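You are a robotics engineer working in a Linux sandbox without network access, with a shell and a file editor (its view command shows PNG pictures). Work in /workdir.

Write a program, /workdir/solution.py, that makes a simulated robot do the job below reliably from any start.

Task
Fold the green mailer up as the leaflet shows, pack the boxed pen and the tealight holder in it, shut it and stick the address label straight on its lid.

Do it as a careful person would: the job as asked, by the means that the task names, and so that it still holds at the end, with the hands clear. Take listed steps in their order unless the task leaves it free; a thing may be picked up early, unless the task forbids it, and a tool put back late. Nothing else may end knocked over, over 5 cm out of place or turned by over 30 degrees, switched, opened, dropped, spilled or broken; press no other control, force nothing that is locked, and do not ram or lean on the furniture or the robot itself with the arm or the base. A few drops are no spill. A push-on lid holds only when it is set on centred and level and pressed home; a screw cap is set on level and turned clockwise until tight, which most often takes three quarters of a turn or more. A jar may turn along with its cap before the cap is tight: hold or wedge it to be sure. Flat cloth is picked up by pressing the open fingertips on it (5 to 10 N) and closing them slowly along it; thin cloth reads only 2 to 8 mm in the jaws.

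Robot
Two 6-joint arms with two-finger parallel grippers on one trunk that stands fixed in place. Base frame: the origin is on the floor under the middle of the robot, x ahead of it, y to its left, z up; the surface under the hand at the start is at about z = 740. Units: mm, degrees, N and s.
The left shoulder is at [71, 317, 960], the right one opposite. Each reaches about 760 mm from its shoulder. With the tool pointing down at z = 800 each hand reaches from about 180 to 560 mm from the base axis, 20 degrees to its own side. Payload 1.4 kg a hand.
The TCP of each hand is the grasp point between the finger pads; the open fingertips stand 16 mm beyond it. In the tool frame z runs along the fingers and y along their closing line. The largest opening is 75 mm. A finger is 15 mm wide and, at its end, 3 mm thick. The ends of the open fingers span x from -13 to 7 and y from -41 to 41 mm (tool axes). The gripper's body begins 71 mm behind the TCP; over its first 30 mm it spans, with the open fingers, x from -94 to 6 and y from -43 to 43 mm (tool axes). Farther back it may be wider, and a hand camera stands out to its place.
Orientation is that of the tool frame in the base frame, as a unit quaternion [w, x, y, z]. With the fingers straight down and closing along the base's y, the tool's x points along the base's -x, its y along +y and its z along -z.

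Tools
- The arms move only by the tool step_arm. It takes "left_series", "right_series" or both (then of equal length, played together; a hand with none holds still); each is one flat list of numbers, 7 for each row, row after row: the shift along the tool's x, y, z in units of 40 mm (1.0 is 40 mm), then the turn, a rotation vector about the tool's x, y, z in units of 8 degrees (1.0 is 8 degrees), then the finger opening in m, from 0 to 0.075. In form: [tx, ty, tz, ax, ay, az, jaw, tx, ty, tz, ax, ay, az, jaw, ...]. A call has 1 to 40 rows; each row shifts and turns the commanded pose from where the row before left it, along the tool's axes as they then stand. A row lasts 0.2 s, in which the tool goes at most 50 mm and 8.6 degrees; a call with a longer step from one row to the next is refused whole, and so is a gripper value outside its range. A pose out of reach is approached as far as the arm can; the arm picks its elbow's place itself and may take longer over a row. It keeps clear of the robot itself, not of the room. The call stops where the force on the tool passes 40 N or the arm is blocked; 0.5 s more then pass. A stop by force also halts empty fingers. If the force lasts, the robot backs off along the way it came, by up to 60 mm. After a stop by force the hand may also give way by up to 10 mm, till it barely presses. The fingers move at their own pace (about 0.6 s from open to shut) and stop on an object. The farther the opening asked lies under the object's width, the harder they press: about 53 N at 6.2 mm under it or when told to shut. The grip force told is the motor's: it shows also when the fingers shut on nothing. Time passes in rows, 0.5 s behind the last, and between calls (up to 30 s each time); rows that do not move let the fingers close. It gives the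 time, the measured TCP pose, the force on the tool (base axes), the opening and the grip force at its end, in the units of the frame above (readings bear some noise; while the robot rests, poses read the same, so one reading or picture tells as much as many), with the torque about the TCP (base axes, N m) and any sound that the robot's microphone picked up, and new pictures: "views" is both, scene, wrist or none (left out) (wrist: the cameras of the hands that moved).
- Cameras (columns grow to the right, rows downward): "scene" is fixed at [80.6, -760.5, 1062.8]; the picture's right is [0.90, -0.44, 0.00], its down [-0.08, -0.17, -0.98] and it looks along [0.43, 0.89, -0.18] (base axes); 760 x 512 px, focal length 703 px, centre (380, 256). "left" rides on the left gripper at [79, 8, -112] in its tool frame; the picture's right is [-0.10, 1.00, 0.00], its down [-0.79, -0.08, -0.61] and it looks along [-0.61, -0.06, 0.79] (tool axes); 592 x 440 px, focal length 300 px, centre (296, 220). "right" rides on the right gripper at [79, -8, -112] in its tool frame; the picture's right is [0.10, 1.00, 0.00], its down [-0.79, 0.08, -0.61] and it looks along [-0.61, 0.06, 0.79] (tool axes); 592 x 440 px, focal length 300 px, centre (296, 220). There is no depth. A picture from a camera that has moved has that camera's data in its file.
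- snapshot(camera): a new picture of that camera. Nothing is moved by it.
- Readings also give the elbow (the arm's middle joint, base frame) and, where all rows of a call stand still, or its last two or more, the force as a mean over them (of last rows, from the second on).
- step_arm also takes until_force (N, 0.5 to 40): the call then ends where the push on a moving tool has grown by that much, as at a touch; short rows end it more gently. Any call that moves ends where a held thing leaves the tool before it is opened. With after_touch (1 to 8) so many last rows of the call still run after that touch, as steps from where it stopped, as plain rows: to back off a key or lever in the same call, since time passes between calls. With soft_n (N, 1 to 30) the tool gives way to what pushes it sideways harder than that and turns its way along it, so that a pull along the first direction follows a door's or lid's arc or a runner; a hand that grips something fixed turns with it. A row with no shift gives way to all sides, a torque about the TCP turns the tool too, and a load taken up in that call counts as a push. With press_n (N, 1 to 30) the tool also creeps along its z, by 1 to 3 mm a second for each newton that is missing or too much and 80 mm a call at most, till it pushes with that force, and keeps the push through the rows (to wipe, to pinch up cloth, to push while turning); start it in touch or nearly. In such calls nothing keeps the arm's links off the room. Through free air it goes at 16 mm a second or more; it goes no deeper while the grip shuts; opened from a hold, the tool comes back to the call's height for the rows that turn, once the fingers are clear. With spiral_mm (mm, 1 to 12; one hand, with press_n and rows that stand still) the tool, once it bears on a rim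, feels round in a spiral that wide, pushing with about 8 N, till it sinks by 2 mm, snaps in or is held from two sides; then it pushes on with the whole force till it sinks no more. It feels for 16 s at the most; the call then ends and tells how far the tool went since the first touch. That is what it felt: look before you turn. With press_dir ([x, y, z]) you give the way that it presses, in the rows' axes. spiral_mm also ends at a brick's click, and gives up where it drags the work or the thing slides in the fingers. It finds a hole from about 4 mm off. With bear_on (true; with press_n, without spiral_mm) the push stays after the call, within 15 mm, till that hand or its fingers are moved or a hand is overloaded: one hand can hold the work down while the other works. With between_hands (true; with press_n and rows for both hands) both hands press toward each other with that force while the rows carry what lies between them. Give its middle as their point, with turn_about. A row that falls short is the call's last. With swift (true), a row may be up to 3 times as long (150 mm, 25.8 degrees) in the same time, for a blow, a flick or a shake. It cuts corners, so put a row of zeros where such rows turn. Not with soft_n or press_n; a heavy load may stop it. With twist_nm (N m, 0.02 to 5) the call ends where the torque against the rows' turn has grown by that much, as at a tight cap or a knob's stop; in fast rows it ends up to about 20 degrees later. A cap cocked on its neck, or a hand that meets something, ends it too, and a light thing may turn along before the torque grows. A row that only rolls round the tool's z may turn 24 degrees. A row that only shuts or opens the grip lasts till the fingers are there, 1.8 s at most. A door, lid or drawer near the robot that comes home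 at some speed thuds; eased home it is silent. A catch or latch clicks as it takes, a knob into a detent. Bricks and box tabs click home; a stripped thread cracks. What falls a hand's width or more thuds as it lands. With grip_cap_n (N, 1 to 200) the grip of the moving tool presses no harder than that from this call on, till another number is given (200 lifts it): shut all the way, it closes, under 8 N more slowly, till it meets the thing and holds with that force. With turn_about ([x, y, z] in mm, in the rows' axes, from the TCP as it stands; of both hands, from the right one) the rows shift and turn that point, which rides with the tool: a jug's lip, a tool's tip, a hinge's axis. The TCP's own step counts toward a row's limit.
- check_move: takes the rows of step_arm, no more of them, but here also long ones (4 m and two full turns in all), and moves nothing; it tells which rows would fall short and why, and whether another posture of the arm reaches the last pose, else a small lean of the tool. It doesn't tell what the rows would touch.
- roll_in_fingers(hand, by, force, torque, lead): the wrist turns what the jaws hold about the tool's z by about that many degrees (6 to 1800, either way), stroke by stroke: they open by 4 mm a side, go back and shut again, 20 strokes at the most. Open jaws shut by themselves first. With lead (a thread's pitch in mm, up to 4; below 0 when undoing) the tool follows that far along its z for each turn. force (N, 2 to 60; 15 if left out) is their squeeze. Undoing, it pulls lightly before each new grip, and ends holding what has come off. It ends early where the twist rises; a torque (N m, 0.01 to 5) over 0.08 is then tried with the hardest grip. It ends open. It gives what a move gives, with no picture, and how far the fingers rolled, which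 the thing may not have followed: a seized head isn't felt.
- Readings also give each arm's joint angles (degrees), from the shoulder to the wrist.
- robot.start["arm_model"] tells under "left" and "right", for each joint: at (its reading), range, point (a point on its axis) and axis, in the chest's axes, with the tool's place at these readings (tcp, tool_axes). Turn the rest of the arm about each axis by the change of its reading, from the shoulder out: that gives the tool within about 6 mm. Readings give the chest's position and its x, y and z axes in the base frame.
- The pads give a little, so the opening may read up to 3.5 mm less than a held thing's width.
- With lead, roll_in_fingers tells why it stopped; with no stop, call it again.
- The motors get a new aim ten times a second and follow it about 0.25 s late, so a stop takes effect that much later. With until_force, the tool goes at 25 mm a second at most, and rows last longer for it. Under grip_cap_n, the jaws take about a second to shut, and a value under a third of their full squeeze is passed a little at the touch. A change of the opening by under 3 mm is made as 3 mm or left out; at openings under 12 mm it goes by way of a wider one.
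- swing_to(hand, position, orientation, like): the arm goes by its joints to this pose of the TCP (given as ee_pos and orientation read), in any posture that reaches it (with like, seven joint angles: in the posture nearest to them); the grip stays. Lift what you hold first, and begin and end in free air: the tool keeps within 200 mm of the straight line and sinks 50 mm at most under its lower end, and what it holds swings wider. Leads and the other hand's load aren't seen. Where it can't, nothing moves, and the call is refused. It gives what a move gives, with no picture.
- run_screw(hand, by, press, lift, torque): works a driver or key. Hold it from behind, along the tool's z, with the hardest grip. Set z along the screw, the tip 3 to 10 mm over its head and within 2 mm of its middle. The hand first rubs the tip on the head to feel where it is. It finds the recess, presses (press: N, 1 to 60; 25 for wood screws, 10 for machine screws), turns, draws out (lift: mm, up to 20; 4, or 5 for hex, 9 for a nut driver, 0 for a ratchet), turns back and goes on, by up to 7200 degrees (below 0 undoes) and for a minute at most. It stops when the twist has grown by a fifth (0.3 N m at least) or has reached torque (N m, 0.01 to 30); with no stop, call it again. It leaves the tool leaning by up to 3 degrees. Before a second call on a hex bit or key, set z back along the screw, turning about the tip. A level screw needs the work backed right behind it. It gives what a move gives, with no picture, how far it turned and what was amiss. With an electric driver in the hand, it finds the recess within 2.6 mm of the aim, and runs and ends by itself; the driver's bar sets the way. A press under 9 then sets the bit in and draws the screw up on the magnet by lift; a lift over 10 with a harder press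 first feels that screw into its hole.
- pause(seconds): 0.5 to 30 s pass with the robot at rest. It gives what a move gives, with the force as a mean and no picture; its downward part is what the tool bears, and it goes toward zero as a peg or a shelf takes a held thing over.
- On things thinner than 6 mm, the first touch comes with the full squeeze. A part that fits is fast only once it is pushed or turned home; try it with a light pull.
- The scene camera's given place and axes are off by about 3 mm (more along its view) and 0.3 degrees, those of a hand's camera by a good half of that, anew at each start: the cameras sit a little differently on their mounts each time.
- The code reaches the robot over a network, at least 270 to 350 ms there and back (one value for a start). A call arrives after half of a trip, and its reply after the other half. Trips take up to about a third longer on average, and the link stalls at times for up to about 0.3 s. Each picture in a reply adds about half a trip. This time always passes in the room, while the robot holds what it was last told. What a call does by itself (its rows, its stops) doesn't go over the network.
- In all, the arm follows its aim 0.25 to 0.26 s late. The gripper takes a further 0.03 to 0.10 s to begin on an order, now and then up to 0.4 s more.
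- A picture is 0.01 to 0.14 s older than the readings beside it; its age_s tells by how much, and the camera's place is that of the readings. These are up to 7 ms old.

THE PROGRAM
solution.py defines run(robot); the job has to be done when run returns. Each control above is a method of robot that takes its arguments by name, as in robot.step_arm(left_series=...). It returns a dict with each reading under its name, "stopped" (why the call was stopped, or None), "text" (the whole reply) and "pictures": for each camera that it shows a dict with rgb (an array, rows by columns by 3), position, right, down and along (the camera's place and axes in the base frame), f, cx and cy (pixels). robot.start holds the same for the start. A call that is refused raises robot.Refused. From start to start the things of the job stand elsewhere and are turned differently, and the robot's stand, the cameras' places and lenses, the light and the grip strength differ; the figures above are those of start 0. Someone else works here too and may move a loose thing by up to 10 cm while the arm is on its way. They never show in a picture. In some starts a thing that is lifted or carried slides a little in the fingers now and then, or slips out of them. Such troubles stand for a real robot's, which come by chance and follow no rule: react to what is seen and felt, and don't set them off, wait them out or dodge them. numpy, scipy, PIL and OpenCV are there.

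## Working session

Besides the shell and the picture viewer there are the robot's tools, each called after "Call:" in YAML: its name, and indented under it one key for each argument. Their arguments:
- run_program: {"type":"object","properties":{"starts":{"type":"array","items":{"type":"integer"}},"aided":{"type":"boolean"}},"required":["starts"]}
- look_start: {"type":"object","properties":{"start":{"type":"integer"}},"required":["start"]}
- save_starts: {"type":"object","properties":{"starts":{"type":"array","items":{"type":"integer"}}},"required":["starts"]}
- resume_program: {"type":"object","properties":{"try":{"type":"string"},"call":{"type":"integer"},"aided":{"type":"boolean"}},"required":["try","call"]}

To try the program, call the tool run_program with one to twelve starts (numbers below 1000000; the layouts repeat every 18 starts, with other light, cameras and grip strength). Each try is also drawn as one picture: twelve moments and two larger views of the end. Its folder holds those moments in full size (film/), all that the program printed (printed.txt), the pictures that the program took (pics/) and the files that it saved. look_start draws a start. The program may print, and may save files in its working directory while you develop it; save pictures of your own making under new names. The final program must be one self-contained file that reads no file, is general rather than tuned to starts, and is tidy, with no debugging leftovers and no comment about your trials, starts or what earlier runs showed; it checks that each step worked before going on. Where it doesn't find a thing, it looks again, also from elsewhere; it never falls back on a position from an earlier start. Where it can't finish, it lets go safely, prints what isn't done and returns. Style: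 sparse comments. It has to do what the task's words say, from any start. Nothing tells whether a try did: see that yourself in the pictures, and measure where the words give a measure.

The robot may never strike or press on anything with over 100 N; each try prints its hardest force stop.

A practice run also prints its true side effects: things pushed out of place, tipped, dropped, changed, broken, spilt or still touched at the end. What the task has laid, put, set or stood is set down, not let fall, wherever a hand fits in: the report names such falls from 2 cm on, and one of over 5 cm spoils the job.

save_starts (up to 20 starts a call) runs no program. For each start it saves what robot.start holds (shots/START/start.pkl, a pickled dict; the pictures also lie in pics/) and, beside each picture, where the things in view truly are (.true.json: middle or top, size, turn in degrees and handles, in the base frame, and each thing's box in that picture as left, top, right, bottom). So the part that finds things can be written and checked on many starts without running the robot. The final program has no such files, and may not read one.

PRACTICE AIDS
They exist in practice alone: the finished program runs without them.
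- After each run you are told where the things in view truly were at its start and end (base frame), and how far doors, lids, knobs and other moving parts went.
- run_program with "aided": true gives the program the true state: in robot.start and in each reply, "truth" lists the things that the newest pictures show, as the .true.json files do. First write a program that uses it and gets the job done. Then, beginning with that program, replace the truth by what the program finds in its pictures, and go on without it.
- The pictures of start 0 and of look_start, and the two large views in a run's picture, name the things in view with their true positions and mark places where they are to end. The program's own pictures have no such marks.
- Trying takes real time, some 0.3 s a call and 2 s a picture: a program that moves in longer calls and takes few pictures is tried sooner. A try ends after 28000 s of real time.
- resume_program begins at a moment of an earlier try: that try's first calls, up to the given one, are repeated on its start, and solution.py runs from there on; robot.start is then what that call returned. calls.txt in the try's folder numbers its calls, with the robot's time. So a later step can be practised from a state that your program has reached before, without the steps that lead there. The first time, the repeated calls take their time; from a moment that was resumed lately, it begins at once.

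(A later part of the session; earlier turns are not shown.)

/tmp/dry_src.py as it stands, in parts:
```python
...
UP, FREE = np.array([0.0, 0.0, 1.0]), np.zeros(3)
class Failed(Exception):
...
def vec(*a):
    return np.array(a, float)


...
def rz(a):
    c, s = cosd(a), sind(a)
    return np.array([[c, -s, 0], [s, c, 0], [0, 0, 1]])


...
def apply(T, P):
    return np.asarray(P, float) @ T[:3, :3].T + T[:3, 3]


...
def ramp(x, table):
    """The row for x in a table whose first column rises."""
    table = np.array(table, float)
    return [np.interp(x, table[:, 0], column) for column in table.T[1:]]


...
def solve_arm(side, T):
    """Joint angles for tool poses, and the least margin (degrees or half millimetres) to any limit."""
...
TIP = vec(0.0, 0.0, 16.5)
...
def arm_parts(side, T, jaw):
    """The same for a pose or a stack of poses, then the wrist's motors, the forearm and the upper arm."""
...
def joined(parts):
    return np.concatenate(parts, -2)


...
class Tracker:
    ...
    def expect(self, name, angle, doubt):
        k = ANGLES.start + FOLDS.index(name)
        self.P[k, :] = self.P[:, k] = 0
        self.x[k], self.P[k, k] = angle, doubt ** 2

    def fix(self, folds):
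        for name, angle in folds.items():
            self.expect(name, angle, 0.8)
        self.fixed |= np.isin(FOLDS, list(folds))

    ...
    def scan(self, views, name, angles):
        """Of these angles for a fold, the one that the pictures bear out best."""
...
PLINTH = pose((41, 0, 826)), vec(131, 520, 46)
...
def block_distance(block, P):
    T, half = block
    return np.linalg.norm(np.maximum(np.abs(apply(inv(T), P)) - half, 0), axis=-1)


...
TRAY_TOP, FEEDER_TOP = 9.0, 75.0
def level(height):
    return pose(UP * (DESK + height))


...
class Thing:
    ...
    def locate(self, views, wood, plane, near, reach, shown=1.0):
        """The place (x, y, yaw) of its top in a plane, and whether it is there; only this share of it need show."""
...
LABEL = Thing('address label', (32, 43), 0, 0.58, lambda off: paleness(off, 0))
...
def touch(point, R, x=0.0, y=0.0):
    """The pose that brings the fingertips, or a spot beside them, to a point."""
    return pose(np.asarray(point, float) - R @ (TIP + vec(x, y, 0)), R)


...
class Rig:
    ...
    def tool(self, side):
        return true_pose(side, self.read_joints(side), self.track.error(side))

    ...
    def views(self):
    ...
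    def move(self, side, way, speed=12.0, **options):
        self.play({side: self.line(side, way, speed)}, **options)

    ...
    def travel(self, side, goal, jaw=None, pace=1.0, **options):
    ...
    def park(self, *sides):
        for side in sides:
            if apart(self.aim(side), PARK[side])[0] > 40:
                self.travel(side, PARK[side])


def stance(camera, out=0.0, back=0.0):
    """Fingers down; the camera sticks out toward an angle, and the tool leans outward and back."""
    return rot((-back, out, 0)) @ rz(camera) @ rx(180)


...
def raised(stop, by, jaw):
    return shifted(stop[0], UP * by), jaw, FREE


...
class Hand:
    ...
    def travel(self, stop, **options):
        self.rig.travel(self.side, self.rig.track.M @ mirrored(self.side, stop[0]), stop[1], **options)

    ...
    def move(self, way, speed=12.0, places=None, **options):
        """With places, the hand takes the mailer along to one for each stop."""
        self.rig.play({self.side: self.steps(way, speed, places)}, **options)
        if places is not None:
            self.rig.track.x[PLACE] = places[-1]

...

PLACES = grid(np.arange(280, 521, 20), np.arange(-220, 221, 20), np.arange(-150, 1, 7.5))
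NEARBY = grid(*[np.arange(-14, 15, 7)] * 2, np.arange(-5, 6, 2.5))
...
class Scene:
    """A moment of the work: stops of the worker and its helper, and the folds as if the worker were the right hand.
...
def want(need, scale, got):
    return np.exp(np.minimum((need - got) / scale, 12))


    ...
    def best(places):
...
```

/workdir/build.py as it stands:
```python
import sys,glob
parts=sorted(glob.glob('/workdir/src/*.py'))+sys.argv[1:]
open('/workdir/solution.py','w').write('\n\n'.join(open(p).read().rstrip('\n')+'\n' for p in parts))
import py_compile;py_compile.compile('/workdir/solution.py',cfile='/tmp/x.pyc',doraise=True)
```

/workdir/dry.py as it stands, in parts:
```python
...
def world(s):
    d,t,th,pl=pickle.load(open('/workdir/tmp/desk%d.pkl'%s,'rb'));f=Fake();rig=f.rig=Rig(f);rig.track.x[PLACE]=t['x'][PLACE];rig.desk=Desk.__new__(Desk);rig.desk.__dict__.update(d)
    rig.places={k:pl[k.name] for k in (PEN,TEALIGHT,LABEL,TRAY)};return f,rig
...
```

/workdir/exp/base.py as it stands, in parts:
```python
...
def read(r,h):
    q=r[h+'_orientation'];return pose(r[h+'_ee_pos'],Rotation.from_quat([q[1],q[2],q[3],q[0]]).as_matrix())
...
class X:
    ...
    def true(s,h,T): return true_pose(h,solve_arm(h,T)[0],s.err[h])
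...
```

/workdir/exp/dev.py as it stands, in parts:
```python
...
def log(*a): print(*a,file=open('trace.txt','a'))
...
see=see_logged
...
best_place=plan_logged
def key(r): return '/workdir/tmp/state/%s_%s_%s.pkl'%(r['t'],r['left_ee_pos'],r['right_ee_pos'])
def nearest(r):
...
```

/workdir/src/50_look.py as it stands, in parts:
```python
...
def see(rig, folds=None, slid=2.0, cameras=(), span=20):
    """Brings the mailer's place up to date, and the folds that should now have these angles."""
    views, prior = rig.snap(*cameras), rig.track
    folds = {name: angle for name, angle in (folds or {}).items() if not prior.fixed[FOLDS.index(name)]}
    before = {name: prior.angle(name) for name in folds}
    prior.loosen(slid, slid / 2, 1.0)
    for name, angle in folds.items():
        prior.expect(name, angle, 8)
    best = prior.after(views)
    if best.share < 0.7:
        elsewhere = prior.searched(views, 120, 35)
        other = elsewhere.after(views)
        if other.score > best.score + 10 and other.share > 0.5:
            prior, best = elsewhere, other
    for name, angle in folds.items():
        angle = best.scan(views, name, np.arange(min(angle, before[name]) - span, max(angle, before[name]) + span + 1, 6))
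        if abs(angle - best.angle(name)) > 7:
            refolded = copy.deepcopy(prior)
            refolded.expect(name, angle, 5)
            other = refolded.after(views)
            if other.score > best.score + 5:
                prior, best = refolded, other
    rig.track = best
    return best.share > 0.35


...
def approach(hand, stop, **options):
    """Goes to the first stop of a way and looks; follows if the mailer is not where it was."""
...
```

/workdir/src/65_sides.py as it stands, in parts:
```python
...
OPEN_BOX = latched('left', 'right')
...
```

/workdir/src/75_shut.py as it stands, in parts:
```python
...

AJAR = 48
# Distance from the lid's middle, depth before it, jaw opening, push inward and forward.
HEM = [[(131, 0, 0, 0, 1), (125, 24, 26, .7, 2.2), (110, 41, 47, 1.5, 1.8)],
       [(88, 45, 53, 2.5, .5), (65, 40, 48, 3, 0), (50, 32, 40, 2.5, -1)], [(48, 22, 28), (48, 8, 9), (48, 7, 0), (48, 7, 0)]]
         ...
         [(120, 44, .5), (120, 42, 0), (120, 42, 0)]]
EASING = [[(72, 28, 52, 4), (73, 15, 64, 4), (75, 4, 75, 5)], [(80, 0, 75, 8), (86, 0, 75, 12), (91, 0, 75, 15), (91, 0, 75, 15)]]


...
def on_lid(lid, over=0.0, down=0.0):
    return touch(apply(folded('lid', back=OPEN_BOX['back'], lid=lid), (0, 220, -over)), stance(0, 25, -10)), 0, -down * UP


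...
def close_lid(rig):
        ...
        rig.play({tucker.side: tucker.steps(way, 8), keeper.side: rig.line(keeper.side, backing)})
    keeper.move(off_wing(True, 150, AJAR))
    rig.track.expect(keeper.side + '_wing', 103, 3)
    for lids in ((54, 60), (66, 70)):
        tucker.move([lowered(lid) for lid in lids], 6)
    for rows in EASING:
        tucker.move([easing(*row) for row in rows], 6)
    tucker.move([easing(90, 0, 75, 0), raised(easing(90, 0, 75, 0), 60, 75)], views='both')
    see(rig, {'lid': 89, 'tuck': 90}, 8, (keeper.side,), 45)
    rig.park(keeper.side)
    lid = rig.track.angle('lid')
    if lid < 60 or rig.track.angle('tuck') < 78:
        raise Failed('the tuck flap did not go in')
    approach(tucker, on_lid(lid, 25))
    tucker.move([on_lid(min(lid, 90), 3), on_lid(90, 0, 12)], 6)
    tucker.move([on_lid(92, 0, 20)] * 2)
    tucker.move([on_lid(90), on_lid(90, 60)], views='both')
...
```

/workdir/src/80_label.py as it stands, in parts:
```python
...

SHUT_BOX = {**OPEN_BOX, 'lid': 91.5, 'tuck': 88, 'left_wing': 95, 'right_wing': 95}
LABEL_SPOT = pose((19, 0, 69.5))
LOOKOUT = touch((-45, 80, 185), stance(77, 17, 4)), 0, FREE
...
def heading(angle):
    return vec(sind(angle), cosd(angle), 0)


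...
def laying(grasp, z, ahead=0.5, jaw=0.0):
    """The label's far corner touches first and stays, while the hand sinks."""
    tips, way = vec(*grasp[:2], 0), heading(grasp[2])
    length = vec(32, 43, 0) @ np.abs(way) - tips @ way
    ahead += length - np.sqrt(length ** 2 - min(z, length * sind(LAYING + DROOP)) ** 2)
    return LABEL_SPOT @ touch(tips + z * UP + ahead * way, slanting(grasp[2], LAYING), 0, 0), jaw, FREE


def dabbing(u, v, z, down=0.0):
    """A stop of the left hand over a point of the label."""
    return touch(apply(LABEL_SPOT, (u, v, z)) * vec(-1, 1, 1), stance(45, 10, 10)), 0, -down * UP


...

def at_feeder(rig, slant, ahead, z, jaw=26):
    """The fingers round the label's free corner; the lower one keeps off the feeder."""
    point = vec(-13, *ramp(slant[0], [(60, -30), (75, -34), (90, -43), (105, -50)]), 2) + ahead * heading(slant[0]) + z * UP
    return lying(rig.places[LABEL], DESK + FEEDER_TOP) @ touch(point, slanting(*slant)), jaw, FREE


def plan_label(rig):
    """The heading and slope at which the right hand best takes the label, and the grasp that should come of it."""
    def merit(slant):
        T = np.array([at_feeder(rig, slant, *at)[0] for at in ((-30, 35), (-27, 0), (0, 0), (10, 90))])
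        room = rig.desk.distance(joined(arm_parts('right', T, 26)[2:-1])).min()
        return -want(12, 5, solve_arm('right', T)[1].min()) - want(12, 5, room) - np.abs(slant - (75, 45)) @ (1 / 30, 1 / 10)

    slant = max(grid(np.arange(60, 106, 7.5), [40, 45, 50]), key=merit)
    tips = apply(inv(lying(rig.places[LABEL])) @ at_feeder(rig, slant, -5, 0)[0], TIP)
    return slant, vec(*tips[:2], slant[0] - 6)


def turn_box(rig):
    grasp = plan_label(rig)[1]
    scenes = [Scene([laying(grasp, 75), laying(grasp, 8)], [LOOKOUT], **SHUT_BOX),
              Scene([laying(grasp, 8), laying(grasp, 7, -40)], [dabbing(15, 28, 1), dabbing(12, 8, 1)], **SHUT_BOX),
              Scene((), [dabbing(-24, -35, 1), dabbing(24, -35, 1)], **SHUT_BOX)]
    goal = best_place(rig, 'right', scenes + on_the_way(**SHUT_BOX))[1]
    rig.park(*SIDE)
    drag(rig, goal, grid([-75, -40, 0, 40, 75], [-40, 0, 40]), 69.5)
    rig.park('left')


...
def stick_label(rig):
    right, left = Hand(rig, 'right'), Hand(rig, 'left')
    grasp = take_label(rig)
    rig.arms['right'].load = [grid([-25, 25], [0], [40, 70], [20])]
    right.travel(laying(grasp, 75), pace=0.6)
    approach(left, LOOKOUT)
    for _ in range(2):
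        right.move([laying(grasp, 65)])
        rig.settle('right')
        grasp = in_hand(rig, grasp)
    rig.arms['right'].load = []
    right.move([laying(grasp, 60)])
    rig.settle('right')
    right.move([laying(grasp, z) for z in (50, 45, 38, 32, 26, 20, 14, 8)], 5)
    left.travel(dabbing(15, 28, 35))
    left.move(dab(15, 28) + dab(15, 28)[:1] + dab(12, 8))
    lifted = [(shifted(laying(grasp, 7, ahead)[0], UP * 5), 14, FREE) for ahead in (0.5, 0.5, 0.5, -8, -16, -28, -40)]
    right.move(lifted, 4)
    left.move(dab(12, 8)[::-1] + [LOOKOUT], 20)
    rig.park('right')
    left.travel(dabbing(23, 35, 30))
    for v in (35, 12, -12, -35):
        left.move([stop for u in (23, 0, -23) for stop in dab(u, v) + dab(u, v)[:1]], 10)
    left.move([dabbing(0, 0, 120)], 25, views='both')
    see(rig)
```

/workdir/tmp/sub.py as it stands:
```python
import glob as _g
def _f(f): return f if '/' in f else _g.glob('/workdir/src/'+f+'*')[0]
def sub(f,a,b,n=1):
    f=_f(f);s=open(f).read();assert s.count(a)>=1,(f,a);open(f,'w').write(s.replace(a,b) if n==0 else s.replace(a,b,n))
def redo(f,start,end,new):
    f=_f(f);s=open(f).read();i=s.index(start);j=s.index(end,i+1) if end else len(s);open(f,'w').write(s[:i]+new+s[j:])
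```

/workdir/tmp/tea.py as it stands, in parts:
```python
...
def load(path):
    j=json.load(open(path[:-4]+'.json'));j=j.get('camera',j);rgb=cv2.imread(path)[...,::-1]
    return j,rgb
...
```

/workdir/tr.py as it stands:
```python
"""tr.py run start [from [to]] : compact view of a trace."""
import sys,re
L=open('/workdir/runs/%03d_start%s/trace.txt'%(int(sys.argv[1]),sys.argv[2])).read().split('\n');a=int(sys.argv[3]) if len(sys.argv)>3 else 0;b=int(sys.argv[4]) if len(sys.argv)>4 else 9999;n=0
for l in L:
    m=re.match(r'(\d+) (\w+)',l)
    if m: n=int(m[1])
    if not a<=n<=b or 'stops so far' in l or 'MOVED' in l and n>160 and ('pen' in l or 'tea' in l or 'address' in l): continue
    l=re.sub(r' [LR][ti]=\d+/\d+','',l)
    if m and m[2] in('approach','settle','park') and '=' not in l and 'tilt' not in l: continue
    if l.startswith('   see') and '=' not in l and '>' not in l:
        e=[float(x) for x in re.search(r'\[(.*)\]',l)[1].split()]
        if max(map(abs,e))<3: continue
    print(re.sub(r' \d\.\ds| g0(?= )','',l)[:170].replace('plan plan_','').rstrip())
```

Call:
resume_program:
  try: "085_start13"
  call: 271
  aided: true

```text
start 13: the program ran to its end; ended at 836 s after 3 calls; force stops 1, the hardest at 40 N; side effects: none; picture: runs/087_start13/film.png
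truly, at the start (base frame, mm): green mailer middle [320.0, -145.0, 741.0], turned -64.0 degrees; boxed pen middle [499.0, 196.0, 758.0], turned -114.0 degrees; green mailer inside top [324.0, -144.0, 743.0], turned -64.0 degrees; tealight holder middle [409.0, 217.0, 759.0], turned -116.0 degrees; address label middle [266.0, -524.0, 815.0], turned -70.0 degrees; green mailer right front ear middle [290.0, -295.0, 741.0], turned to -0.0 degrees (shut 90.0, open 0.0); green mailer right outer wall middle [378.0, -265.0, 741.0], turned to -0.0 degrees (shut 90.0, open 0.0); green mailer left back ear middle [350.0, 4.0, 741.0], turned to 0.0 degrees (shut 90.0, open 0.0); green mailer front wall middle [236.0, -186.0, 741.0], turned to 0.0 degrees (shut 90.0, open 0.0); green mailer right wall top middle [395.0, -299.0, 741.0], turned to 0.0 degrees (shut 90.0, open 0.0); green mailer left inner wall middle [229.0, 42.0, 741.0], turned to 0.0 degrees (shut 90.0, open 0.0); green mailer left wall top middle [245.0, 8.0, 741.0], turned to 0.0 degrees (shut 90.0, open 0.0); green mailer left lid wing middle [438.0, 37.0, 741.0], turned to 0.0 degrees (shut 90.0, open 0.0); green mailer left outer wall middle [262.0, -26.0, 741.0], turned to -0.0 degrees (shut 90.0, open 0.0); green mailer right inner wall middle [411.0, -333.0, 741.0], turned to 0.0 degrees (shut 90.0, open 0.0); green mailer right back ear middle [456.0, -214.0, 741.0], turned to 0.0 degrees (shut 90.0, open 0.0)
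truly, at the end (base frame, mm): green mailer middle [397.0, 20.0, 741.0], turned -28.0 degrees; boxed pen middle [416.0, 48.0, 752.0], turned 150.0 degrees; green mailer inside top [399.0, 23.0, 743.0], turned -28.0 degrees; tealight holder middle [387.0, 0.0, 753.0], turned -5.0 degrees; address label middle [266.0, -524.0, 815.0], turned -70.0 degrees; label feeder middle [304.0, -510.0, 777.0], turned -70.0 degrees; order board middle [453.0, 245.0, 744.0], turned -127.0 degrees; green mailer left back ear middle [328.0, 93.0, 774.0], turned to 89.5 degrees (shut 90.0, open 0.0); green mailer left wall top middle [313.0, 64.0, 811.0], turned to 80.7 degrees (shut 90.0, open 0.0); green mailer left outer wall middle [310.0, 66.0, 776.0], turned to 89.7 degrees (shut 90.0, open 0.0); green mailer left lid wing middle [321.0, 61.0, 782.0], turned to 92.0 degrees (shut 90.0, open 0.0); green mailer left inner wall middle [316.0, 63.0, 778.0], turned to 98.6 degrees (shut 90.0, open 0.0); green mailer back wall middle [424.0, 71.0, 776.0], turned to 91.0 degrees (shut 90.0, open 0.0); green mailer lid middle [397.0, 20.0, 808.0], turned to 91.3 degrees (shut 90.0, open 0.0); green mailer tuck flap middle [370.0, -30.0, 775.0], turned to 88.3 degrees (shut 90.0, open 0.0); green mailer front wall middle [369.0, -33.0, 776.0], turned to 89.3 degrees (shut 90.0, open 0.0)
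truly, parts that move: green mailer right front ear turns from 90 (shut) to 0 (open) degrees: -0 at the start, -39.4 to 172 on the way, 89.5 at the end; green mailer right outer wall turns from 90 (shut) to 0 (open) degrees: -0 at the start, -0 to 90.4 on the way, 89.6 at the end; green mailer left back ear turns from 90 (shut) to 0 (open) degrees: 0 at the start, -35.9 to 168.8 on the way, 89.5 at the end; green mailer front wall turns from 90 (shut) to 0 (open) degrees: 0 at the start, 0 to 152.5 on the way, 89.3 at the end; green mailer right wall top turns from 90 (shut) to 0 (open) degrees: 0 at the start, 0 to 99.3 on the way, 83.3 at the end; green mailer left inner wall turns from 90 (shut) to 0 (open) degrees: 0 at the start, -0.1 to 110.9 on the way, 98.6 at the end; green mailer left wall top turns from 90 (shut) to 0 (open) degrees: 0 at the start, -0.3 to 99.4 on the way, 80.7 at the end; green mailer left lid wing turns from 90 (shut) to 0 (open) degrees: 0 at the start, -3 to 172 on the way, 92 at the end
ERROR in stick on the label @274 Failed('stopped in row 6 (right hand): the force on the tool passed its limit at 40 N (the readings are from after the stop); the commanded pose is now the measured one') stick_label:2068 take_label:2047 move:995 play:972
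calls
```

```bash
cd /workdir && python3 tr.py 86 11 218; python3 tr.py 87 13; ls runs/086_start11 runs/086_start11/pics | tail -22; ls runs/087_start13/film
```

```text
218 close_lid:1947 R e 7,7,-2 F -4,-2,1 g52 L e 5,-12,-8 F -1,4,8 g8 dM -2,0,3 lid=51 tuck=124
219 close_lid:1947 R e 3,-2,0 F 0,1,1 g40 L e 3,-5,-5 F 1,-3,4 g8 dM -2,1,3 tuck=116
220 close_lid:1948 L e 1,2,0 F 1,-1,-2 g29 dM 4,4,1 Lw=113 lid=49 tuck=115
221 close_lid:1951 R e 0,-1,-2 F -3,4,1 g40 dM 4,4,1 Lw=103 lid=64 tuck=112
222 close_lid:1951 R e 0,0,-3 F -2,0,4 g40 dM 4,4,1 lid=73
223 close_lid:1953 R e 0,11,-2 F 3,-4,3 g75 dM -8,2,-3 lid=70 tuck=103
224 close_lid:1953 R e 3,5,-3 F -1,0,16 g74 dM -13,-2,-4 lid=91 tuck=88
225 close_lid:1954 R e 0,1,0 F 2,-1,-2 g75 dM -13,-2,-4
   see close_lid:1955 err [ 5.4 -0.5  0.2] lid=131/91 tuck=121/88 L>-3,-3,0 R>0,9,0
   see approach:1296 err [33.  30.6 -1.9] lid=131/91 tuck=121/88 R>34,-25,0
  MOVED 229 order board 4,5,0
   see approach:1296 err [59.5 59.  -3.2] lid=130/91 tuck=121/88 R>31,-23,0
  ! 230 stopped in row 3 (right hand): the force on the tool passed its limit at 42 N (the readings are from after the stop); the commande FL [-0.2, -0.2, -0.1] FR [1.3,
ERROR in shut the lid @230 Failed('stopped in row 3 (right hand): the force on the tool passed its limit at 42 N (the readings are from after the stop); the commanded pos

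resume 827.6_[2 off 0.3
272 take_label:2037 R e 1,1,-1 F 1,-1,-2 g26 dM -2,3,0  lab(140,-542,75 y-42 t0)
273 take_label:2045 R e 0,0,0 F -1,1,1 g26 dM -2,3,0  lab(140,-542,75 y-42 t0)
  ! 274 stopped in row 6 (right hand): the force on the tool passed its limit at 40 N (the readings are from after the stop); the commande FL [0.8, 0.0, -0.5] FR [0.8, 0.
274 take_label:2047 R e 0,0,0 F 0,1,0 g26 dM -2,3,0  lab(140,-542,75 y-42 t0)
ERROR in stick on the label @274 Failed('stopped in row 6 (right hand): the force on the tool passed its limit at 40 N (the readings are from after the stop); the command

255_right.json
255_right.png
255_scene.json
255_scene.png
266_right.json
266_right.png
266_scene.json
266_scene.png
267_left.json
267_left.png
269_right.json
269_right.png
269_scene.json
269_scene.png
270_right.json
270_right.png
270_scene.json
270_scene.png
271_right.json
271_right.png
271_scene.json
271_scene.png
00_0s.png
01_29s.png
02_73s.png
03_115s.png
04_146s.png
05_187s.png
06_284s.png
07_353s.png
08_438s.png
09_546s.png
10_755s.png
11_836s.png
```

```bash
cd /workdir && cat > /tmp/e2.py <<'E'
exec(open('tmp/sub.py').read())
redo('75_','EASING = ','\n\n','''EASING = [[(71, 30, 43, 4), (72, 20, 48, 4), (73, 10, 58, 4), (75, 2, 70, 5)], [(80, 0, 75, 8), (86, 0, 75, 12), (91, 0, 75, 15)] + [(91, 0, 75, 15)]]''')
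sub('75_','[(80, 0, 75, 8), (86, 0, 75, 12), (91, 0, 75, 15)] + [(91, 0, 75, 15)]]','\n          [(80, 0, 75, 8), (86, 0, 75, 12), (91, 0, 75, 15), (91, 0, 75, 15)]]')
sub('75_',', \n',',\n')
redo('75_',"    see(rig, {'lid': 89, 'tuck': 90}",None,'''    rig.track.expect('tuck', 88, 2)
    see(rig, {'lid': 89}, 8, (keeper.side,), 50)
    rig.park(keeper.side)
    if rig.track.angle('lid') < 68:
        raise Failed('the tuck flap did not go in')
    approach(tucker, on_lid(rig.track.angle('lid'), 25))
    tucker.move([on_lid(rig.track.angle('lid'), 3), on_lid(90, 0, 12)], 6)
    tucker.move([on_lid(92, 0, 20)] * 2)
    tucker.move([on_lid(90), on_lid(90, 60)], views='both')
    see(rig, {'lid': 91}, 6, (keeper.side,), 50)
    if rig.track.angle('lid') < 84:
        raise Failed('the lid did not stay shut')
    rig.track.fix(SHUT_BOX)
''')
sub('50_','''        angle = best.scan(views, name, np.arange(min(angle, before[name]) - span, max(angle, before[name]) + span + 1, 6))
''','''        most = min(max(angle, before[name]) + span, 92 if name == 'lid' else 175)
        angle = best.scan(views, name, np.arange(most, min(angle, before[name]) - span - 1, -6))
''')
sub('80_',"SHUT_BOX = {**OPEN_BOX, 'lid': 91.5, 'tuck': 88, 'left_wing': 95, 'right_wing': 95}\n",'')
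sub('75_',"AJAR = 48\n","AJAR = 48\nSHUT_BOX = {**OPEN_BOX, 'lid': 91.5, 'tuck': 88, 'left_wing': 95, 'right_wing': 95}\n")
E
python3 /tmp/e2.py; cat > exp/lab1.py <<'E'
def take_label(rig):
    slant, grasp = plan_label(rig)
    log('slant',slant)
    rig.travel('right', at_feeder(rig, slant, -30, 35)[0], 26, views='both')
    place, found = LABEL.locate(rig.views(), rig.desk.wood, level(FEEDER_TOP), rig.places[LABEL], 130)
    log(place,rig.places[LABEL])
    place[2] = rig.places[LABEL][2] + (place[2] - rig.places[LABEL][2] + 90) % 180 - 90
    rig.places[LABEL] = place
    rig.move('right', [at_feeder(rig, slant, -27, 0)])
    for a in range(-27,1,3):
        rig.move('right', [at_feeder(rig, slant, a, 0)]*2, 5,views='both' if a in(-15,-9,-6,-3) else None)
        r=rig.reply;log(a,r['right_wrist_force'],r['right_wrist_torque'],r['right_joint angles'],apply(rig.tool('right'),TIP))
    raise Failed('x')
E
python3 build.py exp/dev.py exp/lab1.py
```

```text
(no output)
```

Call:
resume_program:
  try: "085_start13"
  call: 271
  aided: true

```text
start 13: the program ran to its end; ended at 848 s after 12 calls; force stops 0; side effects: ml label is still touched; ml label feed is still touched; picture: runs/088_start13/film.png
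truly, at the start (base frame, mm): green mailer middle [320.0, -145.0, 741.0], turned -64.0 degrees; boxed pen middle [499.0, 196.0, 758.0], turned -114.0 degrees; green mailer inside top [324.0, -144.0, 743.0], turned -64.0 degrees; tealight holder middle [409.0, 217.0, 759.0], turned -116.0 degrees; address label middle [266.0, -524.0, 815.0], turned -70.0 degrees; green mailer right front ear middle [290.0, -295.0, 741.0], turned to -0.0 degrees (shut 90.0, open 0.0); green mailer right outer wall middle [378.0, -265.0, 741.0], turned to -0.0 degrees (shut 90.0, open 0.0); green mailer left back ear middle [350.0, 4.0, 741.0], turned to 0.0 degrees (shut 90.0, open 0.0); green mailer front wall middle [236.0, -186.0, 741.0], turned to 0.0 degrees (shut 90.0, open 0.0); green mailer right wall top middle [395.0, -299.0, 741.0], turned to 0.0 degrees (shut 90.0, open 0.0); green mailer left inner wall middle [229.0, 42.0, 741.0], turned to 0.0 degrees (shut 90.0, open 0.0); green mailer left wall top middle [245.0, 8.0, 741.0], turned to 0.0 degrees (shut 90.0, open 0.0); green mailer left lid wing middle [438.0, 37.0, 741.0], turned to 0.0 degrees (shut 90.0, open 0.0); green mailer left outer wall middle [262.0, -26.0, 741.0], turned to -0.0 degrees (shut 90.0, open 0.0); green mailer right inner wall middle [411.0, -333.0, 741.0], turned to 0.0 degrees (shut 90.0, open 0.0); green mailer right back ear middle [456.0, -214.0, 741.0], turned to 0.0 degrees (shut 90.0, open 0.0)
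truly, at the end (base frame, mm): address label middle [266.0, -524.0, 815.0], turned -70.0 degrees; label feeder middle [304.0, -510.0, 777.0], turned -70.0 degrees; order board middle [453.0, 245.0, 744.0], turned -127.0 degrees; green mailer left wall top middle [313.0, 64.0, 811.0], turned to 80.7 degrees (shut 90.0, open 0.0); green mailer left outer wall middle [310.0, 66.0, 776.0], turned to 89.7 degrees (shut 90.0, open 0.0); green mailer left lid wing middle [321.0, 61.0, 782.0], turned to 92.0 degrees (shut 90.0, open 0.0); green mailer left inner wall middle [316.0, 63.0, 778.0], turned to 98.6 degrees (shut 90.0, open 0.0); green mailer back wall middle [424.0, 71.0, 776.0], turned to 91.0 degrees (shut 90.0, open 0.0); green mailer lid middle [397.0, 20.0, 808.0], turned to 91.3 degrees (shut 90.0, open 0.0); green mailer front wall middle [369.0, -33.0, 776.0], turned to 89.3 degrees (shut 90.0, open 0.0); green mailer right wall top middle [481.0, -25.0, 811.0], turned to 83.3 degrees (shut 90.0, open 0.0); green mailer right inner wall middle [477.0, -23.0, 777.0], turned to 96.1 degrees (shut 90.0, open 0.0)
truly, parts that move: green mailer right front ear turns from 90 (shut) to 0 (open) degrees: -0 at the start, -0 to 89.5 on the way, 89.5 at the end; green mailer right outer wall turns from 90 (shut) to 0 (open) degrees: -0 at the start, -0 to 89.6 on the way, 89.6 at the end; green mailer left back ear turns from 90 (shut) to 0 (open) degrees: 0 at the start, 0 to 0 on the way, 0 at the end; green mailer front wall turns from 90 (shut) to 0 (open) degrees: 0 at the start, 0 to 89.3 on the way, 89.3 at the end; green mailer right wall top turns from 90 (shut) to 0 (open) degrees: 0 at the start, 0 to 83.3 on the way, 83.3 at the end; green mailer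 left inner wall turns from 90 (shut) to 0 (open) degrees: 0 at the start, 0 to 98.6 on the way, 98.6 at the end; green mailer left wall top turns from 90 (shut) to 0 (open) degrees: 0 at the start, 0 to 80.7 on the way, 80.7 at the end; green mailer left lid wing turns from 90 (shut) to 0 (open) degrees: 0 at the start, 0 to 92 on the way, 92 at the end
ERROR in stick on the label @283 Failed('x') stick_label:2071 take_label:2232
calls
```

```bash
cd /workdir && cat runs/088_start13/trace.txt | cut -c1-250; ls runs/088_start13/pics | tail -20
```

```text
resume 827.6_[2 off 0.3
slant [105.  45.]
272 take_label:2223 R e 2,1,0 F 2,1,0 g26 dM -2,3,0  lab(140,-542,75 y-42 t0)
[ 266.8 -526.7  -69. ] [ 266.  -527.5  -70. ]
273 take_label:2228 R e 1,0,-1 F -1,1,2 g26 dM -2,3,0  lab(140,-542,75 y-42 t0)
274 take_label:2230 R e 1,0,-1 F 0,1,0 g26 dM -2,3,0  lab(140,-542,75 y-42 t0)
-27 [0.4, 0.8, 0.4] [0.0, -0.01, 0.01] [-18.7, 0.2, 0.0, 160.2, -5.1, 133.3, -35.2] [ 213.3 -506.2  816.4]
275 take_label:2230 R e -1,0,-2 F -2,0,1 g26 dM -2,3,0  lab(140,-542,75 y-42 t0)
-24 [-1.7, 1.1, 1.2] [0.0, 0.03, -0.03] [-19.5, 0.6, 0.0, 160.2, -5.8, 133.0, -36.1] [ 212.1 -508.6  815.5]
276 take_label:2230 R e 1,0,0 F -1,0,0 g26 dM -2,3,0  lab(140,-542,75 y-42 t0)
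-21 [-0.4, 0.7, -0.1] [0.0, 0.03, -0.04] [-20.2, 0.8, 0.0, 159.7, -6.1, 132.7, -37.1] [ 213.8 -511.9  816.7]
277 take_label:2230 R e 1,0,0 F -2,-1,3 g26 dM -2,3,0  lab(140,-542,75 y-42 t0)
-18 [-2.3, 0.0, 3.0] [0.02, 0.09, 0.01] [-20.9, 1.1, 0.0, 159.6, -6.8, 132.4, -37.9] [ 214.8 -514.7  816.6]
278 take_label:2230 R e 0,2,-1 F -4,4,4 g26 dM -2,3,0  lab(140,-542,75 y-42 t0)
-15 [-1.4, 5.5, 4.5] [0.15, -0.11, 0.1] [-21.1, 1.3, 0.0, 159.5, -6.9, 132.4, -38.8] [ 214.4 -515.8  816.4]
279 take_label:2230 R e -2,3,-1 F -6,6,6 g26 dM -2,3,0  lab(140,-542,75 y-42 t0)
-12 [-2.0, 8.0, 6.2] [0.18, -0.17, 0.17] [-21.4, 1.3, 0.0, 159.5, -7.0, 132.0, -39.5] [ 214.2 -516.8  816.2]
280 take_label:2230 R e -3,4,-1 F -8,8,9 g26 dM -2,3,0  lab(140,-542,75 y-42 t0)
-9 [-3.3, 10.8, 9.3] [0.25, -0.2, 0.17] [-22.0, 1.4, 0.0, 159.5, -7.2, 131.6, -40.5] [ 213.6 -518.1  815.8]
281 take_label:2230 R e -5,5,-2 F -8,10,9 g26 dM -2,3,0  lab(140,-542,75 y-42 t0)
-6 [-2.4, 12.3, 9.1] [0.43, -0.31, 0.32] [-22.7, 1.5, 0.0, 159.5, -7.6, 131.2, -41.5] [ 212.9 -520.1  815.4]
282 take_label:2230 R e -3,0,-3 F -2,-1,0 g26 dM -2,3,0  lab(140,-542,75 y-42 t0)
-3 [-2.1, 0.4, 0.5] [0.0, 0.09, -0.03] [-24.8, 2.7, 0.0, 159.4, -10.4, 130.8, -42.5] [ 212.6 -528.5  814.1]
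283 take_label:2230 R e -1,1,-2 F -2,2,3 g26 dM -2,3,0  lab(140,-542,75 y-42 t0)
0 [-0.5, 2.3, 2.7] [0.11, -0.01, 0.04] [-25.3, 2.9, 0.0, 159.0, -11.1, 130.3, -43.2] [ 215.3 -531.4  814.7]
ERROR in stick on the label @283 Failed('x') stick_label:2071 take_label:2232
321_right.json
321_right.png
321_scene.json
321_scene.png
327_right.json
327_right.png
327_scene.json
327_scene.png
329_right.json
329_right.png
329_scene.json
329_scene.png
330_right.json
330_right.png
330_scene.json
330_scene.png
331_right.json
331_right.png
331_scene.json
331_scene.png
```

```bash
cd /workdir && cat > /tmp/e3.py <<'E'
exec(open('tmp/sub.py').read())
sub('80_',"(75, -34), (90, -43), (105, -50)]), 2) + ahead * heading(slant[0]) + z * UP","(75, -34), (90, -44), (105, -52)]), 3) + ahead * heading(60) + z * UP")
E
python3 /tmp/e3.py; python3 build.py exp/dev.py
```

```text
(no output)
```

Call:
resume_program:
  try: "085_start13"
  call: 271
  aided: true

```text
start 13: the program ran to its end; ended at 857 s after 10 calls; force stops 0; side effects: ml label is still touched; picture: runs/089_start13/film.png
truly, at the start (base frame, mm): green mailer middle [320.0, -145.0, 741.0], turned -64.0 degrees; boxed pen middle [499.0, 196.0, 758.0], turned -114.0 degrees; green mailer inside top [324.0, -144.0, 743.0], turned -64.0 degrees; tealight holder middle [409.0, 217.0, 759.0], turned -116.0 degrees; address label middle [266.0, -524.0, 815.0], turned -70.0 degrees; green mailer right front ear middle [290.0, -295.0, 741.0], turned to -0.0 degrees (shut 90.0, open 0.0); green mailer right outer wall middle [378.0, -265.0, 741.0], turned to -0.0 degrees (shut 90.0, open 0.0); green mailer left back ear middle [350.0, 4.0, 741.0], turned to 0.0 degrees (shut 90.0, open 0.0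); green mailer front wall middle [236.0, -186.0, 741.0], turned to 0.0 degrees (shut 90.0, open 0.0); green mailer right wall top middle [395.0, -299.0, 741.0], turned to 0.0 degrees (shut 90.0, open 0.0); green mailer left inner wall middle [229.0, 42.0, 741.0], turned to 0.0 degrees (shut 90.0, open 0.0); green mailer left wall top middle [245.0, 8.0, 741.0], turned to 0.0 degrees (shut 90.0, open 0.0); green mailer left lid wing middle [438.0, 37.0, 741.0], turned to 0.0 degrees (shut 90.0, open 0.0); green mailer left outer wall middle [262.0, -26.0, 741.0], turned to -0.0 degrees (shut 90.0, open 0.0); green mailer right inner wall middle [411.0, -333.0, 741.0], turned to 0.0 degrees (shut 90.0, open 0.0); green mailer right back ear middle [456.0, -214.0, 741.0], turned to 0.0 degrees (shut 90.0, open 0.0)
truly, at the end (base frame, mm): address label middle [414.0, 7.0, 868.0], turned -10.0 degrees; green mailer lid middle [397.0, 20.0, 808.0], turned to 91.3 degrees (shut 90.0, open 0.0); green mailer front wall middle [369.0, -33.0, 776.0], turned to 89.3 degrees (shut 90.0, open 0.0); green mailer tuck flap middle [370.0, -30.0, 775.0], turned to 88.3 degrees (shut 90.0, open 0.0); green mailer left wall top middle [313.0, 64.0, 811.0], turned to 80.7 degrees (shut 90.0, open 0.0); green mailer right wall top middle [481.0, -25.0, 811.0], turned to 83.3 degrees (shut 90.0, open 0.0); green mailer left lid wing middle [321.0, 61.0, 782.0], turned to 92.0 degrees (shut 90.0, open 0.0); green mailer right front ear middle [465.0, -54.0, 775.0], turned to 89.5 degrees (shut 90.0, open 0.0); green mailer left inner wall middle [316.0, 63.0, 778.0], turned to 98.6 degrees (shut 90.0, open 0.0); green mailer right inner wall middle [477.0, -23.0, 777.0], turned to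 96.1 degrees (shut 90.0, open 0.0); green mailer left outer wall middle [310.0, 66.0, 776.0], turned to 89.7 degrees (shut 90.0, open 0.0); green mailer right outer wall middle [484.0, -26.0, 776.0], turned to 89.6 degrees (shut 90.0, open 0.0); green mailer back wall middle [424.0, 71.0, 776.0], turned to 91.0 degrees (shut 90.0, open 0.0); order board middle [453.0, 245.0, 744.0], turned -127.0 degrees; mailer leaflet middle [782.0, -200.0, 873.0], turned -95.0 degrees
truly, parts that move: green mailer right front ear turns from 90 (shut) to 0 (open) degrees: -0 at the start, -0 to 89.5 on the way, 89.5 at the end; green mailer right outer wall turns from 90 (shut) to 0 (open) degrees: -0 at the start, -0 to 89.6 on the way, 89.6 at the end; green mailer left back ear turns from 90 (shut) to 0 (open) degrees: 0 at the start, 0 to 0 on the way, 0 at the end; green mailer front wall turns from 90 (shut) to 0 (open) degrees: 0 at the start, 0 to 89.3 on the way, 89.3 at the end; green mailer right wall top turns from 90 (shut) to 0 (open) degrees: 0 at the start, 0 to 83.3 on the way, 83.3 at the end; green mailer left inner wall turns from 90 (shut) to 0 (open) degrees: 0 at the start, 0 to 98.6 on the way, 98.6 at the end; green mailer left wall top turns from 90 (shut) to 0 (open) degrees: 0 at the start, 0 to 80.7 on the way, 80.7 at the end; green mailer left lid wing turns from 90 (shut) to 0 (open) degrees: 0 at the start, 0 to 92 on the way, 92 at the end
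ERROR in stick on the label @281 Failed('the right arm does not reach there') stick_label:2076 move:1116 steps:1111 line:989
calls
```

```bash
cd /workdir && python3 tr.py 89 13
```

```text
resume 827.6_[2 off 0.3
272 take_label:2040 R e 1,1,-1 F 2,1,0 g26 dM -2,3,0  lab(140,-542,75 y-42 t0)
273 take_label:2048 R e 1,0,-1 F -3,-2,2 g26 dM -2,3,0  lab(140,-542,75 y-42 t0)
274 take_label:2050 R e 0,0,-3 F -2,1,0 g26 dM -2,3,0  lab(140,-542,75 y-42 t0)
275 take_label:2051 R e -2,-2,-1 F -2,1,3 dM -2,3,0  lab(142,-545,80 y-41 t7)
276 take_label:2052 R e 1,-1,-1 F 0,1,-2 dM -2,3,0  lab(152,-540,162 y-24 t47)
277 stick_label:2073 R e 0,0,3 F 0,-2,0 dM -2,3,0  lab(22,-3,141 y18 t35)
   see approach:1297 err [ 1.5 -3.4 -0. ] lid=101/91 tuck=97/88
279 stick_label:2076 R e 0,-1,1 F -2,6,0 dM -1,3,0  lab(21,-3,128 y18 t36)
ERROR in stick on the label @281 Failed('the right arm does not reach there') stick_label:2076 move:1116 steps:1111 line:989
```

```bash
cd /workdir && cat > /tmp/t1.py <<'E'
import json,glob,sys
sys.argv=['x']
exec(open('/workdir/dry.py').read().split("if __name__")[0])
f,rig=world(13)
for s in range(18):
    fn=sorted(glob.glob(f'/workdir/shots/{s}/pics/*scene*.true.json'))[0]
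    d=json.load(open(fn));t=[t for t in (d if isinstance(d,list) else d.get('things',d)) if t['name']=='address label']
    if not t: print(s,'none');continue
    rig.places[LABEL]=vec(*t[0]['centre'][:2],t[0]['yaw']);o=[]
    for a in (60,75,82.5,90,97.5,105):
        best=None
        for sl in (40,45,50,55):
            T = np.array([at_feeder(rig, (a,sl), *at)[0] for at in ((-30, 35), (-27, 0), (0, 0), (10, 90))])
            b=joined(arm_parts('right', T, 26)[2:-1]);room=(block_distance(PLINTH,b[...,:3])-b[...,3]).min();m=solve_arm('right', T)[1].min()
            c=want(12,5,m)+want(12,5,room)+abs(sl-45)/10
            if best is None or c<best[0]: best=(c,sl,m,room)
        o.append('%d:%.1f(s%d m%d r%d)'%(a,*best))
    print(s,rig.places[LABEL],*o)
E
python3 /tmp/t1.py
```

```text
0 [ 386. -282.  -76.] 60:0.0(s45 m39 r44) 75:0.0(s45 m36 r46) 82:0.0(s45 m29 r46) 90:0.1(s45 m21 r48) 97:0.5(s45 m15 r53) 105:1.4(s50 m12 r63)
1 [ 275. -364. -118.] 60:0.2(s45 m22 r31) 75:0.8(s45 m13 r33) 82:1.4(s50 m12 r43) 90:2.0(s55 m11 r51) 97:2.7(s55 m9 r56) 105:3.6(s55 m7 r62)
2 [ 456. -284.  -97.] 60:0.0(s45 m28 r123) 75:1.6(s50 m11 r139) 82:3.6(s55 m7 r146) 90:9.5(s55 m1 r150) 97:26.0(s55 m-4 r157) 105:66.7(s55 m-8 r165)
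3 [ 360. -433. -111.] 60:0.0(s45 m43 r61) 75:0.0(s45 m27 r77) 82:0.2(s45 m20 r85) 90:0.7(s45 m13 r94) 97:1.7(s55 m13 r103) 105:2.7(s55 m9 r112)
4 [ 301. -356.  -84.] 60:0.5(s45 m19 r18) 75:0.0(s45 m29 r31) 82:0.0(s45 m31 r31) 90:0.1(s45 m26 r31) 97:0.2(s45 m21 r31) 105:0.4(s45 m17 r31)
5 [ 385. -324.  -63.] 60:0.3(s45 m18 r42) 75:0.0(s45 m29 r39) 82:0.0(s45 m34 r38) 90:0.0(s45 m39 r38) 97:0.0(s45 m37 r40) 105:0.0(s45 m30 r43)
6 [ 424. -467.  -68.] 60:0.2(s45 m20 r71) 75:0.0(s45 m29 r69) 82:0.0(s45 m33 r68) 90:0.0(s45 m38 r69) 97:0.0(s45 m43 r73) 105:0.0(s45 m44 r78)
7 [ 321. -441.  -96.] 60:0.1(s45 m22 r31) 75:0.0(s45 m34 r31) 82:0.0(s45 m39 r32) 90:0.0(s45 m33 r35) 97:0.1(s45 m26 r39) 105:0.2(s45 m21 r46)
8 [ 224. -367.  -96.] 60:53.4(s55 m15 r-7) 75:53.1(s55 m21 r-7) 82:29.7(s55 m21 r-4) 90:9.6(s50 m18 r1) 97:3.4(s45 m13 r7) 105:2.1(s50 m13 r12)
9 [ 436. -338.  -69.] 60:0.0(s45 m31 r81) 75:0.0(s45 m43 r80) 82:0.0(s45 m43 r79) 90:0.0(s45 m40 r81) 97:0.0(s45 m32 r84) 105:0.1(s45 m24 r90)
10 [ 244. -358. -105.] 60:2.5(s45 m25 r7) 75:0.3(s45 m18 r28) 82:0.6(s45 m15 r31) 90:1.0(s45 m12 r31) 97:1.6(s50 m11 r38) 105:2.0(s55 m11 r43)
11 [ 280. -463.  -92.] 60:2.0(s55 m13 r17) 75:0.3(s45 m18 r31) 82:0.1(s45 m23 r31) 90:0.1(s45 m28 r31) 97:0.0(s45 m32 r31) 105:0.0(s45 m31 r31)
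12 [ 368. -435.  -89.] 60:0.1(s45 m26 r40) 75:0.0(s45 m38 r46) 82:0.0(s45 m43 r49) 90:0.0(s45 m37 r53) 97:0.0(s45 m30 r59) 105:0.1(s45 m23 r67)
13 [ 266. -524.  -70.] 60:57.0(s55 m5 r-7) 75:55.3(s55 m7 r-7) 82:54.5(s55 m9 r-7) 90:49.7(s55 m12 r-7) 97:16.3(s55 m15 r-1) 105:4.7(s55 m18 r5)
14 [ 373. -443.  -67.] 60:1.3(s50 m12 r46) 75:0.4(s45 m17 r35) 82:0.2(s45 m21 r34) 90:0.1(s45 m26 r35) 97:0.0(s45 m31 r36) 105:0.0(s45 m36 r39)
15 [ 321. -381. -123.] 60:0.1(s45 m21 r53) 75:1.2(s50 m13 r73) 82:2.0(s55 m12 r82) 90:2.9(s55 m8 r90) 97:4.4(s55 m5 r98) 105:6.7(s55 m3 r108)
16 [ 341. -307.  -94.] 60:0.0(s45 m34 r32) 75:0.2(s45 m21 r36) 82:0.5(s45 m15 r39) 90:1.2(s50 m13 r48) 97:1.9(s55 m12 r57) 105:2.8(s55 m9 r62)
17 [ 409. -340.  -97.] 60:0.0(s45 m40 r80) 75:0.1(s45 m23 r91) 82:0.5(s45 m15 r97) 90:1.5(s50 m11 r106) 97:2.7(s55 m9 r114) 105:5.1(s55 m4 r122)
```

```bash
cd /workdir && cat > /tmp/e4.py <<'E'
exec(open('tmp/sub.py').read())
sub('80_',"    return slant, vec(*tips[:2], slant[0] - 6)","    return slant, vec(*tips[:2], *ramp(slant[0], [(60, 54), (75, 69), (105, 117)]))")
sub('80_',"""    scenes = [Scene([laying(grasp, 75), laying(grasp, 8)], [LOOKOUT], **SHUT_BOX),
""","""    scenes = [Scene([laying(grasp + (0, 0, off), z) for off in (-9, 9) for z in (75, 8)], [LOOKOUT], **SHUT_BOX),
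""")
sub('45_',"np.arange(-150, 1, 7.5))","np.arange(-150, 16, 7.5))")
sub('exp/dev.py',"def key(r):","""_ih=in_hand
def in_hand(rig,g):
    r=_ih(rig,g);log('   grasp',g,r,plan_label(rig)[0]);return r
def key(r):""")
E
python3 /tmp/e4.py; python3 build.py exp/dev.py; python3 dry.py --8 8 13 2>&1 | cut -c1-400
```

```text
start 8 [339.   6. -57.] edge 156.0
   label [320. -74. -18.] ik 3 rpark:1070 arms -4 boom-body stick_label:2086 
   calls 34 t 111 cpu 5
start 13 [ 318. -145.  -64.] edge 180.0
   label [320. -74. -18.] ik 3 rpark:1070 thing 3 rbody take_label:2048 arms -4 boom-body stick_label:2086 
   calls 34 t 111 cpu 5
```

```bash
cd /workdir && cat > /tmp/e5.py <<'E'
exec(open('tmp/sub.py').read())
redo('80_',"def dabbing(","def at_feeder",'''def dabbing(grasp, u, v, z, down=0.0):
    """A stop of the left hand over a point of the label, turned away from the right hand."""
    R = rz(max(grasp[2] - 69, 0)) @ stance(45, 10, 10)
    return touch(apply(LABEL_SPOT, (u, v, z)) * vec(-1, 1, 1), R), 0, -down * UP


def dab(grasp, u, v):
    return [dabbing(grasp, u, v, z, down) for z, down in ((12, 0), (3, 0), (1, 3), (1, 6))]


def pins(grasp):
    return (17, *ramp(grasp[2], [(75, 28), (115, -15)])), (12, 8)


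''')
sub('80_',"[dabbing(15, 28, 1), dabbing(12, 8, 1)]","[dabbing(grasp, *pin, 1) for pin in pins(grasp)]")
sub('80_',"[dabbing(-24, -35, 1), dabbing(24, -35, 1)]","[dabbing(grasp, u, -35, 1) for u in (-24, 24)]")
redo('80_',"    left.travel(dabbing(15, 28, 35))",None,'''    first, second = pins(grasp)
    left.travel(dabbing(grasp, *first, 35))
    left.move(dab(grasp, *first) + dab(grasp, *first)[:1] + dab(grasp, *second))
    right.move([raised(laying(grasp, 7, ahead), 5, 14) for ahead in (0.5, 0.5, 0.5, -8, -16, -28, -40)], 4)
    left.move(dab(grasp, *second)[::-1] + [LOOKOUT], 20)
    rig.park('right')
    left.travel(dabbing(grasp, 23, 35, 30))
    for v in (35, 12, -12, -35):
        left.move([stop for u in (23, 0, -23) for stop in dab(grasp, u, v) + dab(grasp, u, v)[:1]], 10)
    left.move([dabbing(grasp, 0, 0, 120)], 25, views='both')
    see(rig)
''')
E
python3 /tmp/e5.py; python3 build.py exp/dev.py; python3 dry.py --8 8 13 2 15 2>&1 | cut -c1-400
```

```text
start 8 [339.   6. -57.] edge 156.0
   label [373.  13.   0.] ik 5 rpark:1070 arms -8 body-body stick_label:2090 
   calls 34 t 109 cpu 5
start 13 [ 318. -145.  -64.] edge 180.0
   label [347. -33.   0.] ik 5 rpark:1070 thing 3 rbody take_label:2053 arms -7 body-body stick_label:2090 
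   calls 39 t 119 cpu 6
start 2 [482. 130. -61.] edge 324.0
   calls 34 t 108 cpu 4
start 15 [ 403.   55. -123.] edge 180.0
   calls 29 t 100 cpu 3
```

```bash
cd /workdir && cat > /tmp/e6.py <<'E'
exec(open('tmp/sub.py').read())
sub('80_',"""    R = rz(max(grasp[2] - 69, 0)) @ stance(45, 10, 10)
""","""    turn = max(grasp[2] - 69, 0)
    R = rz(turn) @ stance(45, 10 - 0.3 * turn, 10 - 0.2 * turn)
""")
sub('80_',"""    return (17, *ramp(grasp[2], [(75, 28), (115, -15)])), (12, 8)
""","""    return np.reshape(ramp(grasp[2], [(70, 15, 28, 12, 8), (115, 23, -28, 21, -8)]), (2, 2))
""")
E
python3 /tmp/e6.py; python3 build.py exp/dev.py; python3 dry.py -v --8 8 13 2>&1 | cut -c1-400
```

```text
start 8 [339.   6. -57.] edge 156.0
   box [353.  67.   8.]  
         R11[353.  67.   8.]a0=4
   label [353.  67.   8.] ik 3 lstick_label:2098 arms 18 body-motor approach:1296  
        
   hands [353.  67.   8.] ik 6 lpark:1070  
        
   calls 34 t 109 cpu 5
start 13 [ 318. -145.  -64.] edge 180.0
   box [340.  33.   8.]  
         R39[340.  33.   8.]a0=4 t1=3 f6=23
   label [340.  33.   8.] ik 5 rpark:1070 thing 3 rbody take_label:2054 arms 18 body-body approach:1296 FAILED the left arm does not reach there stick_label:2098 move:1116 steps:1111 
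        
   calls 37 t 114 cpu 6
```

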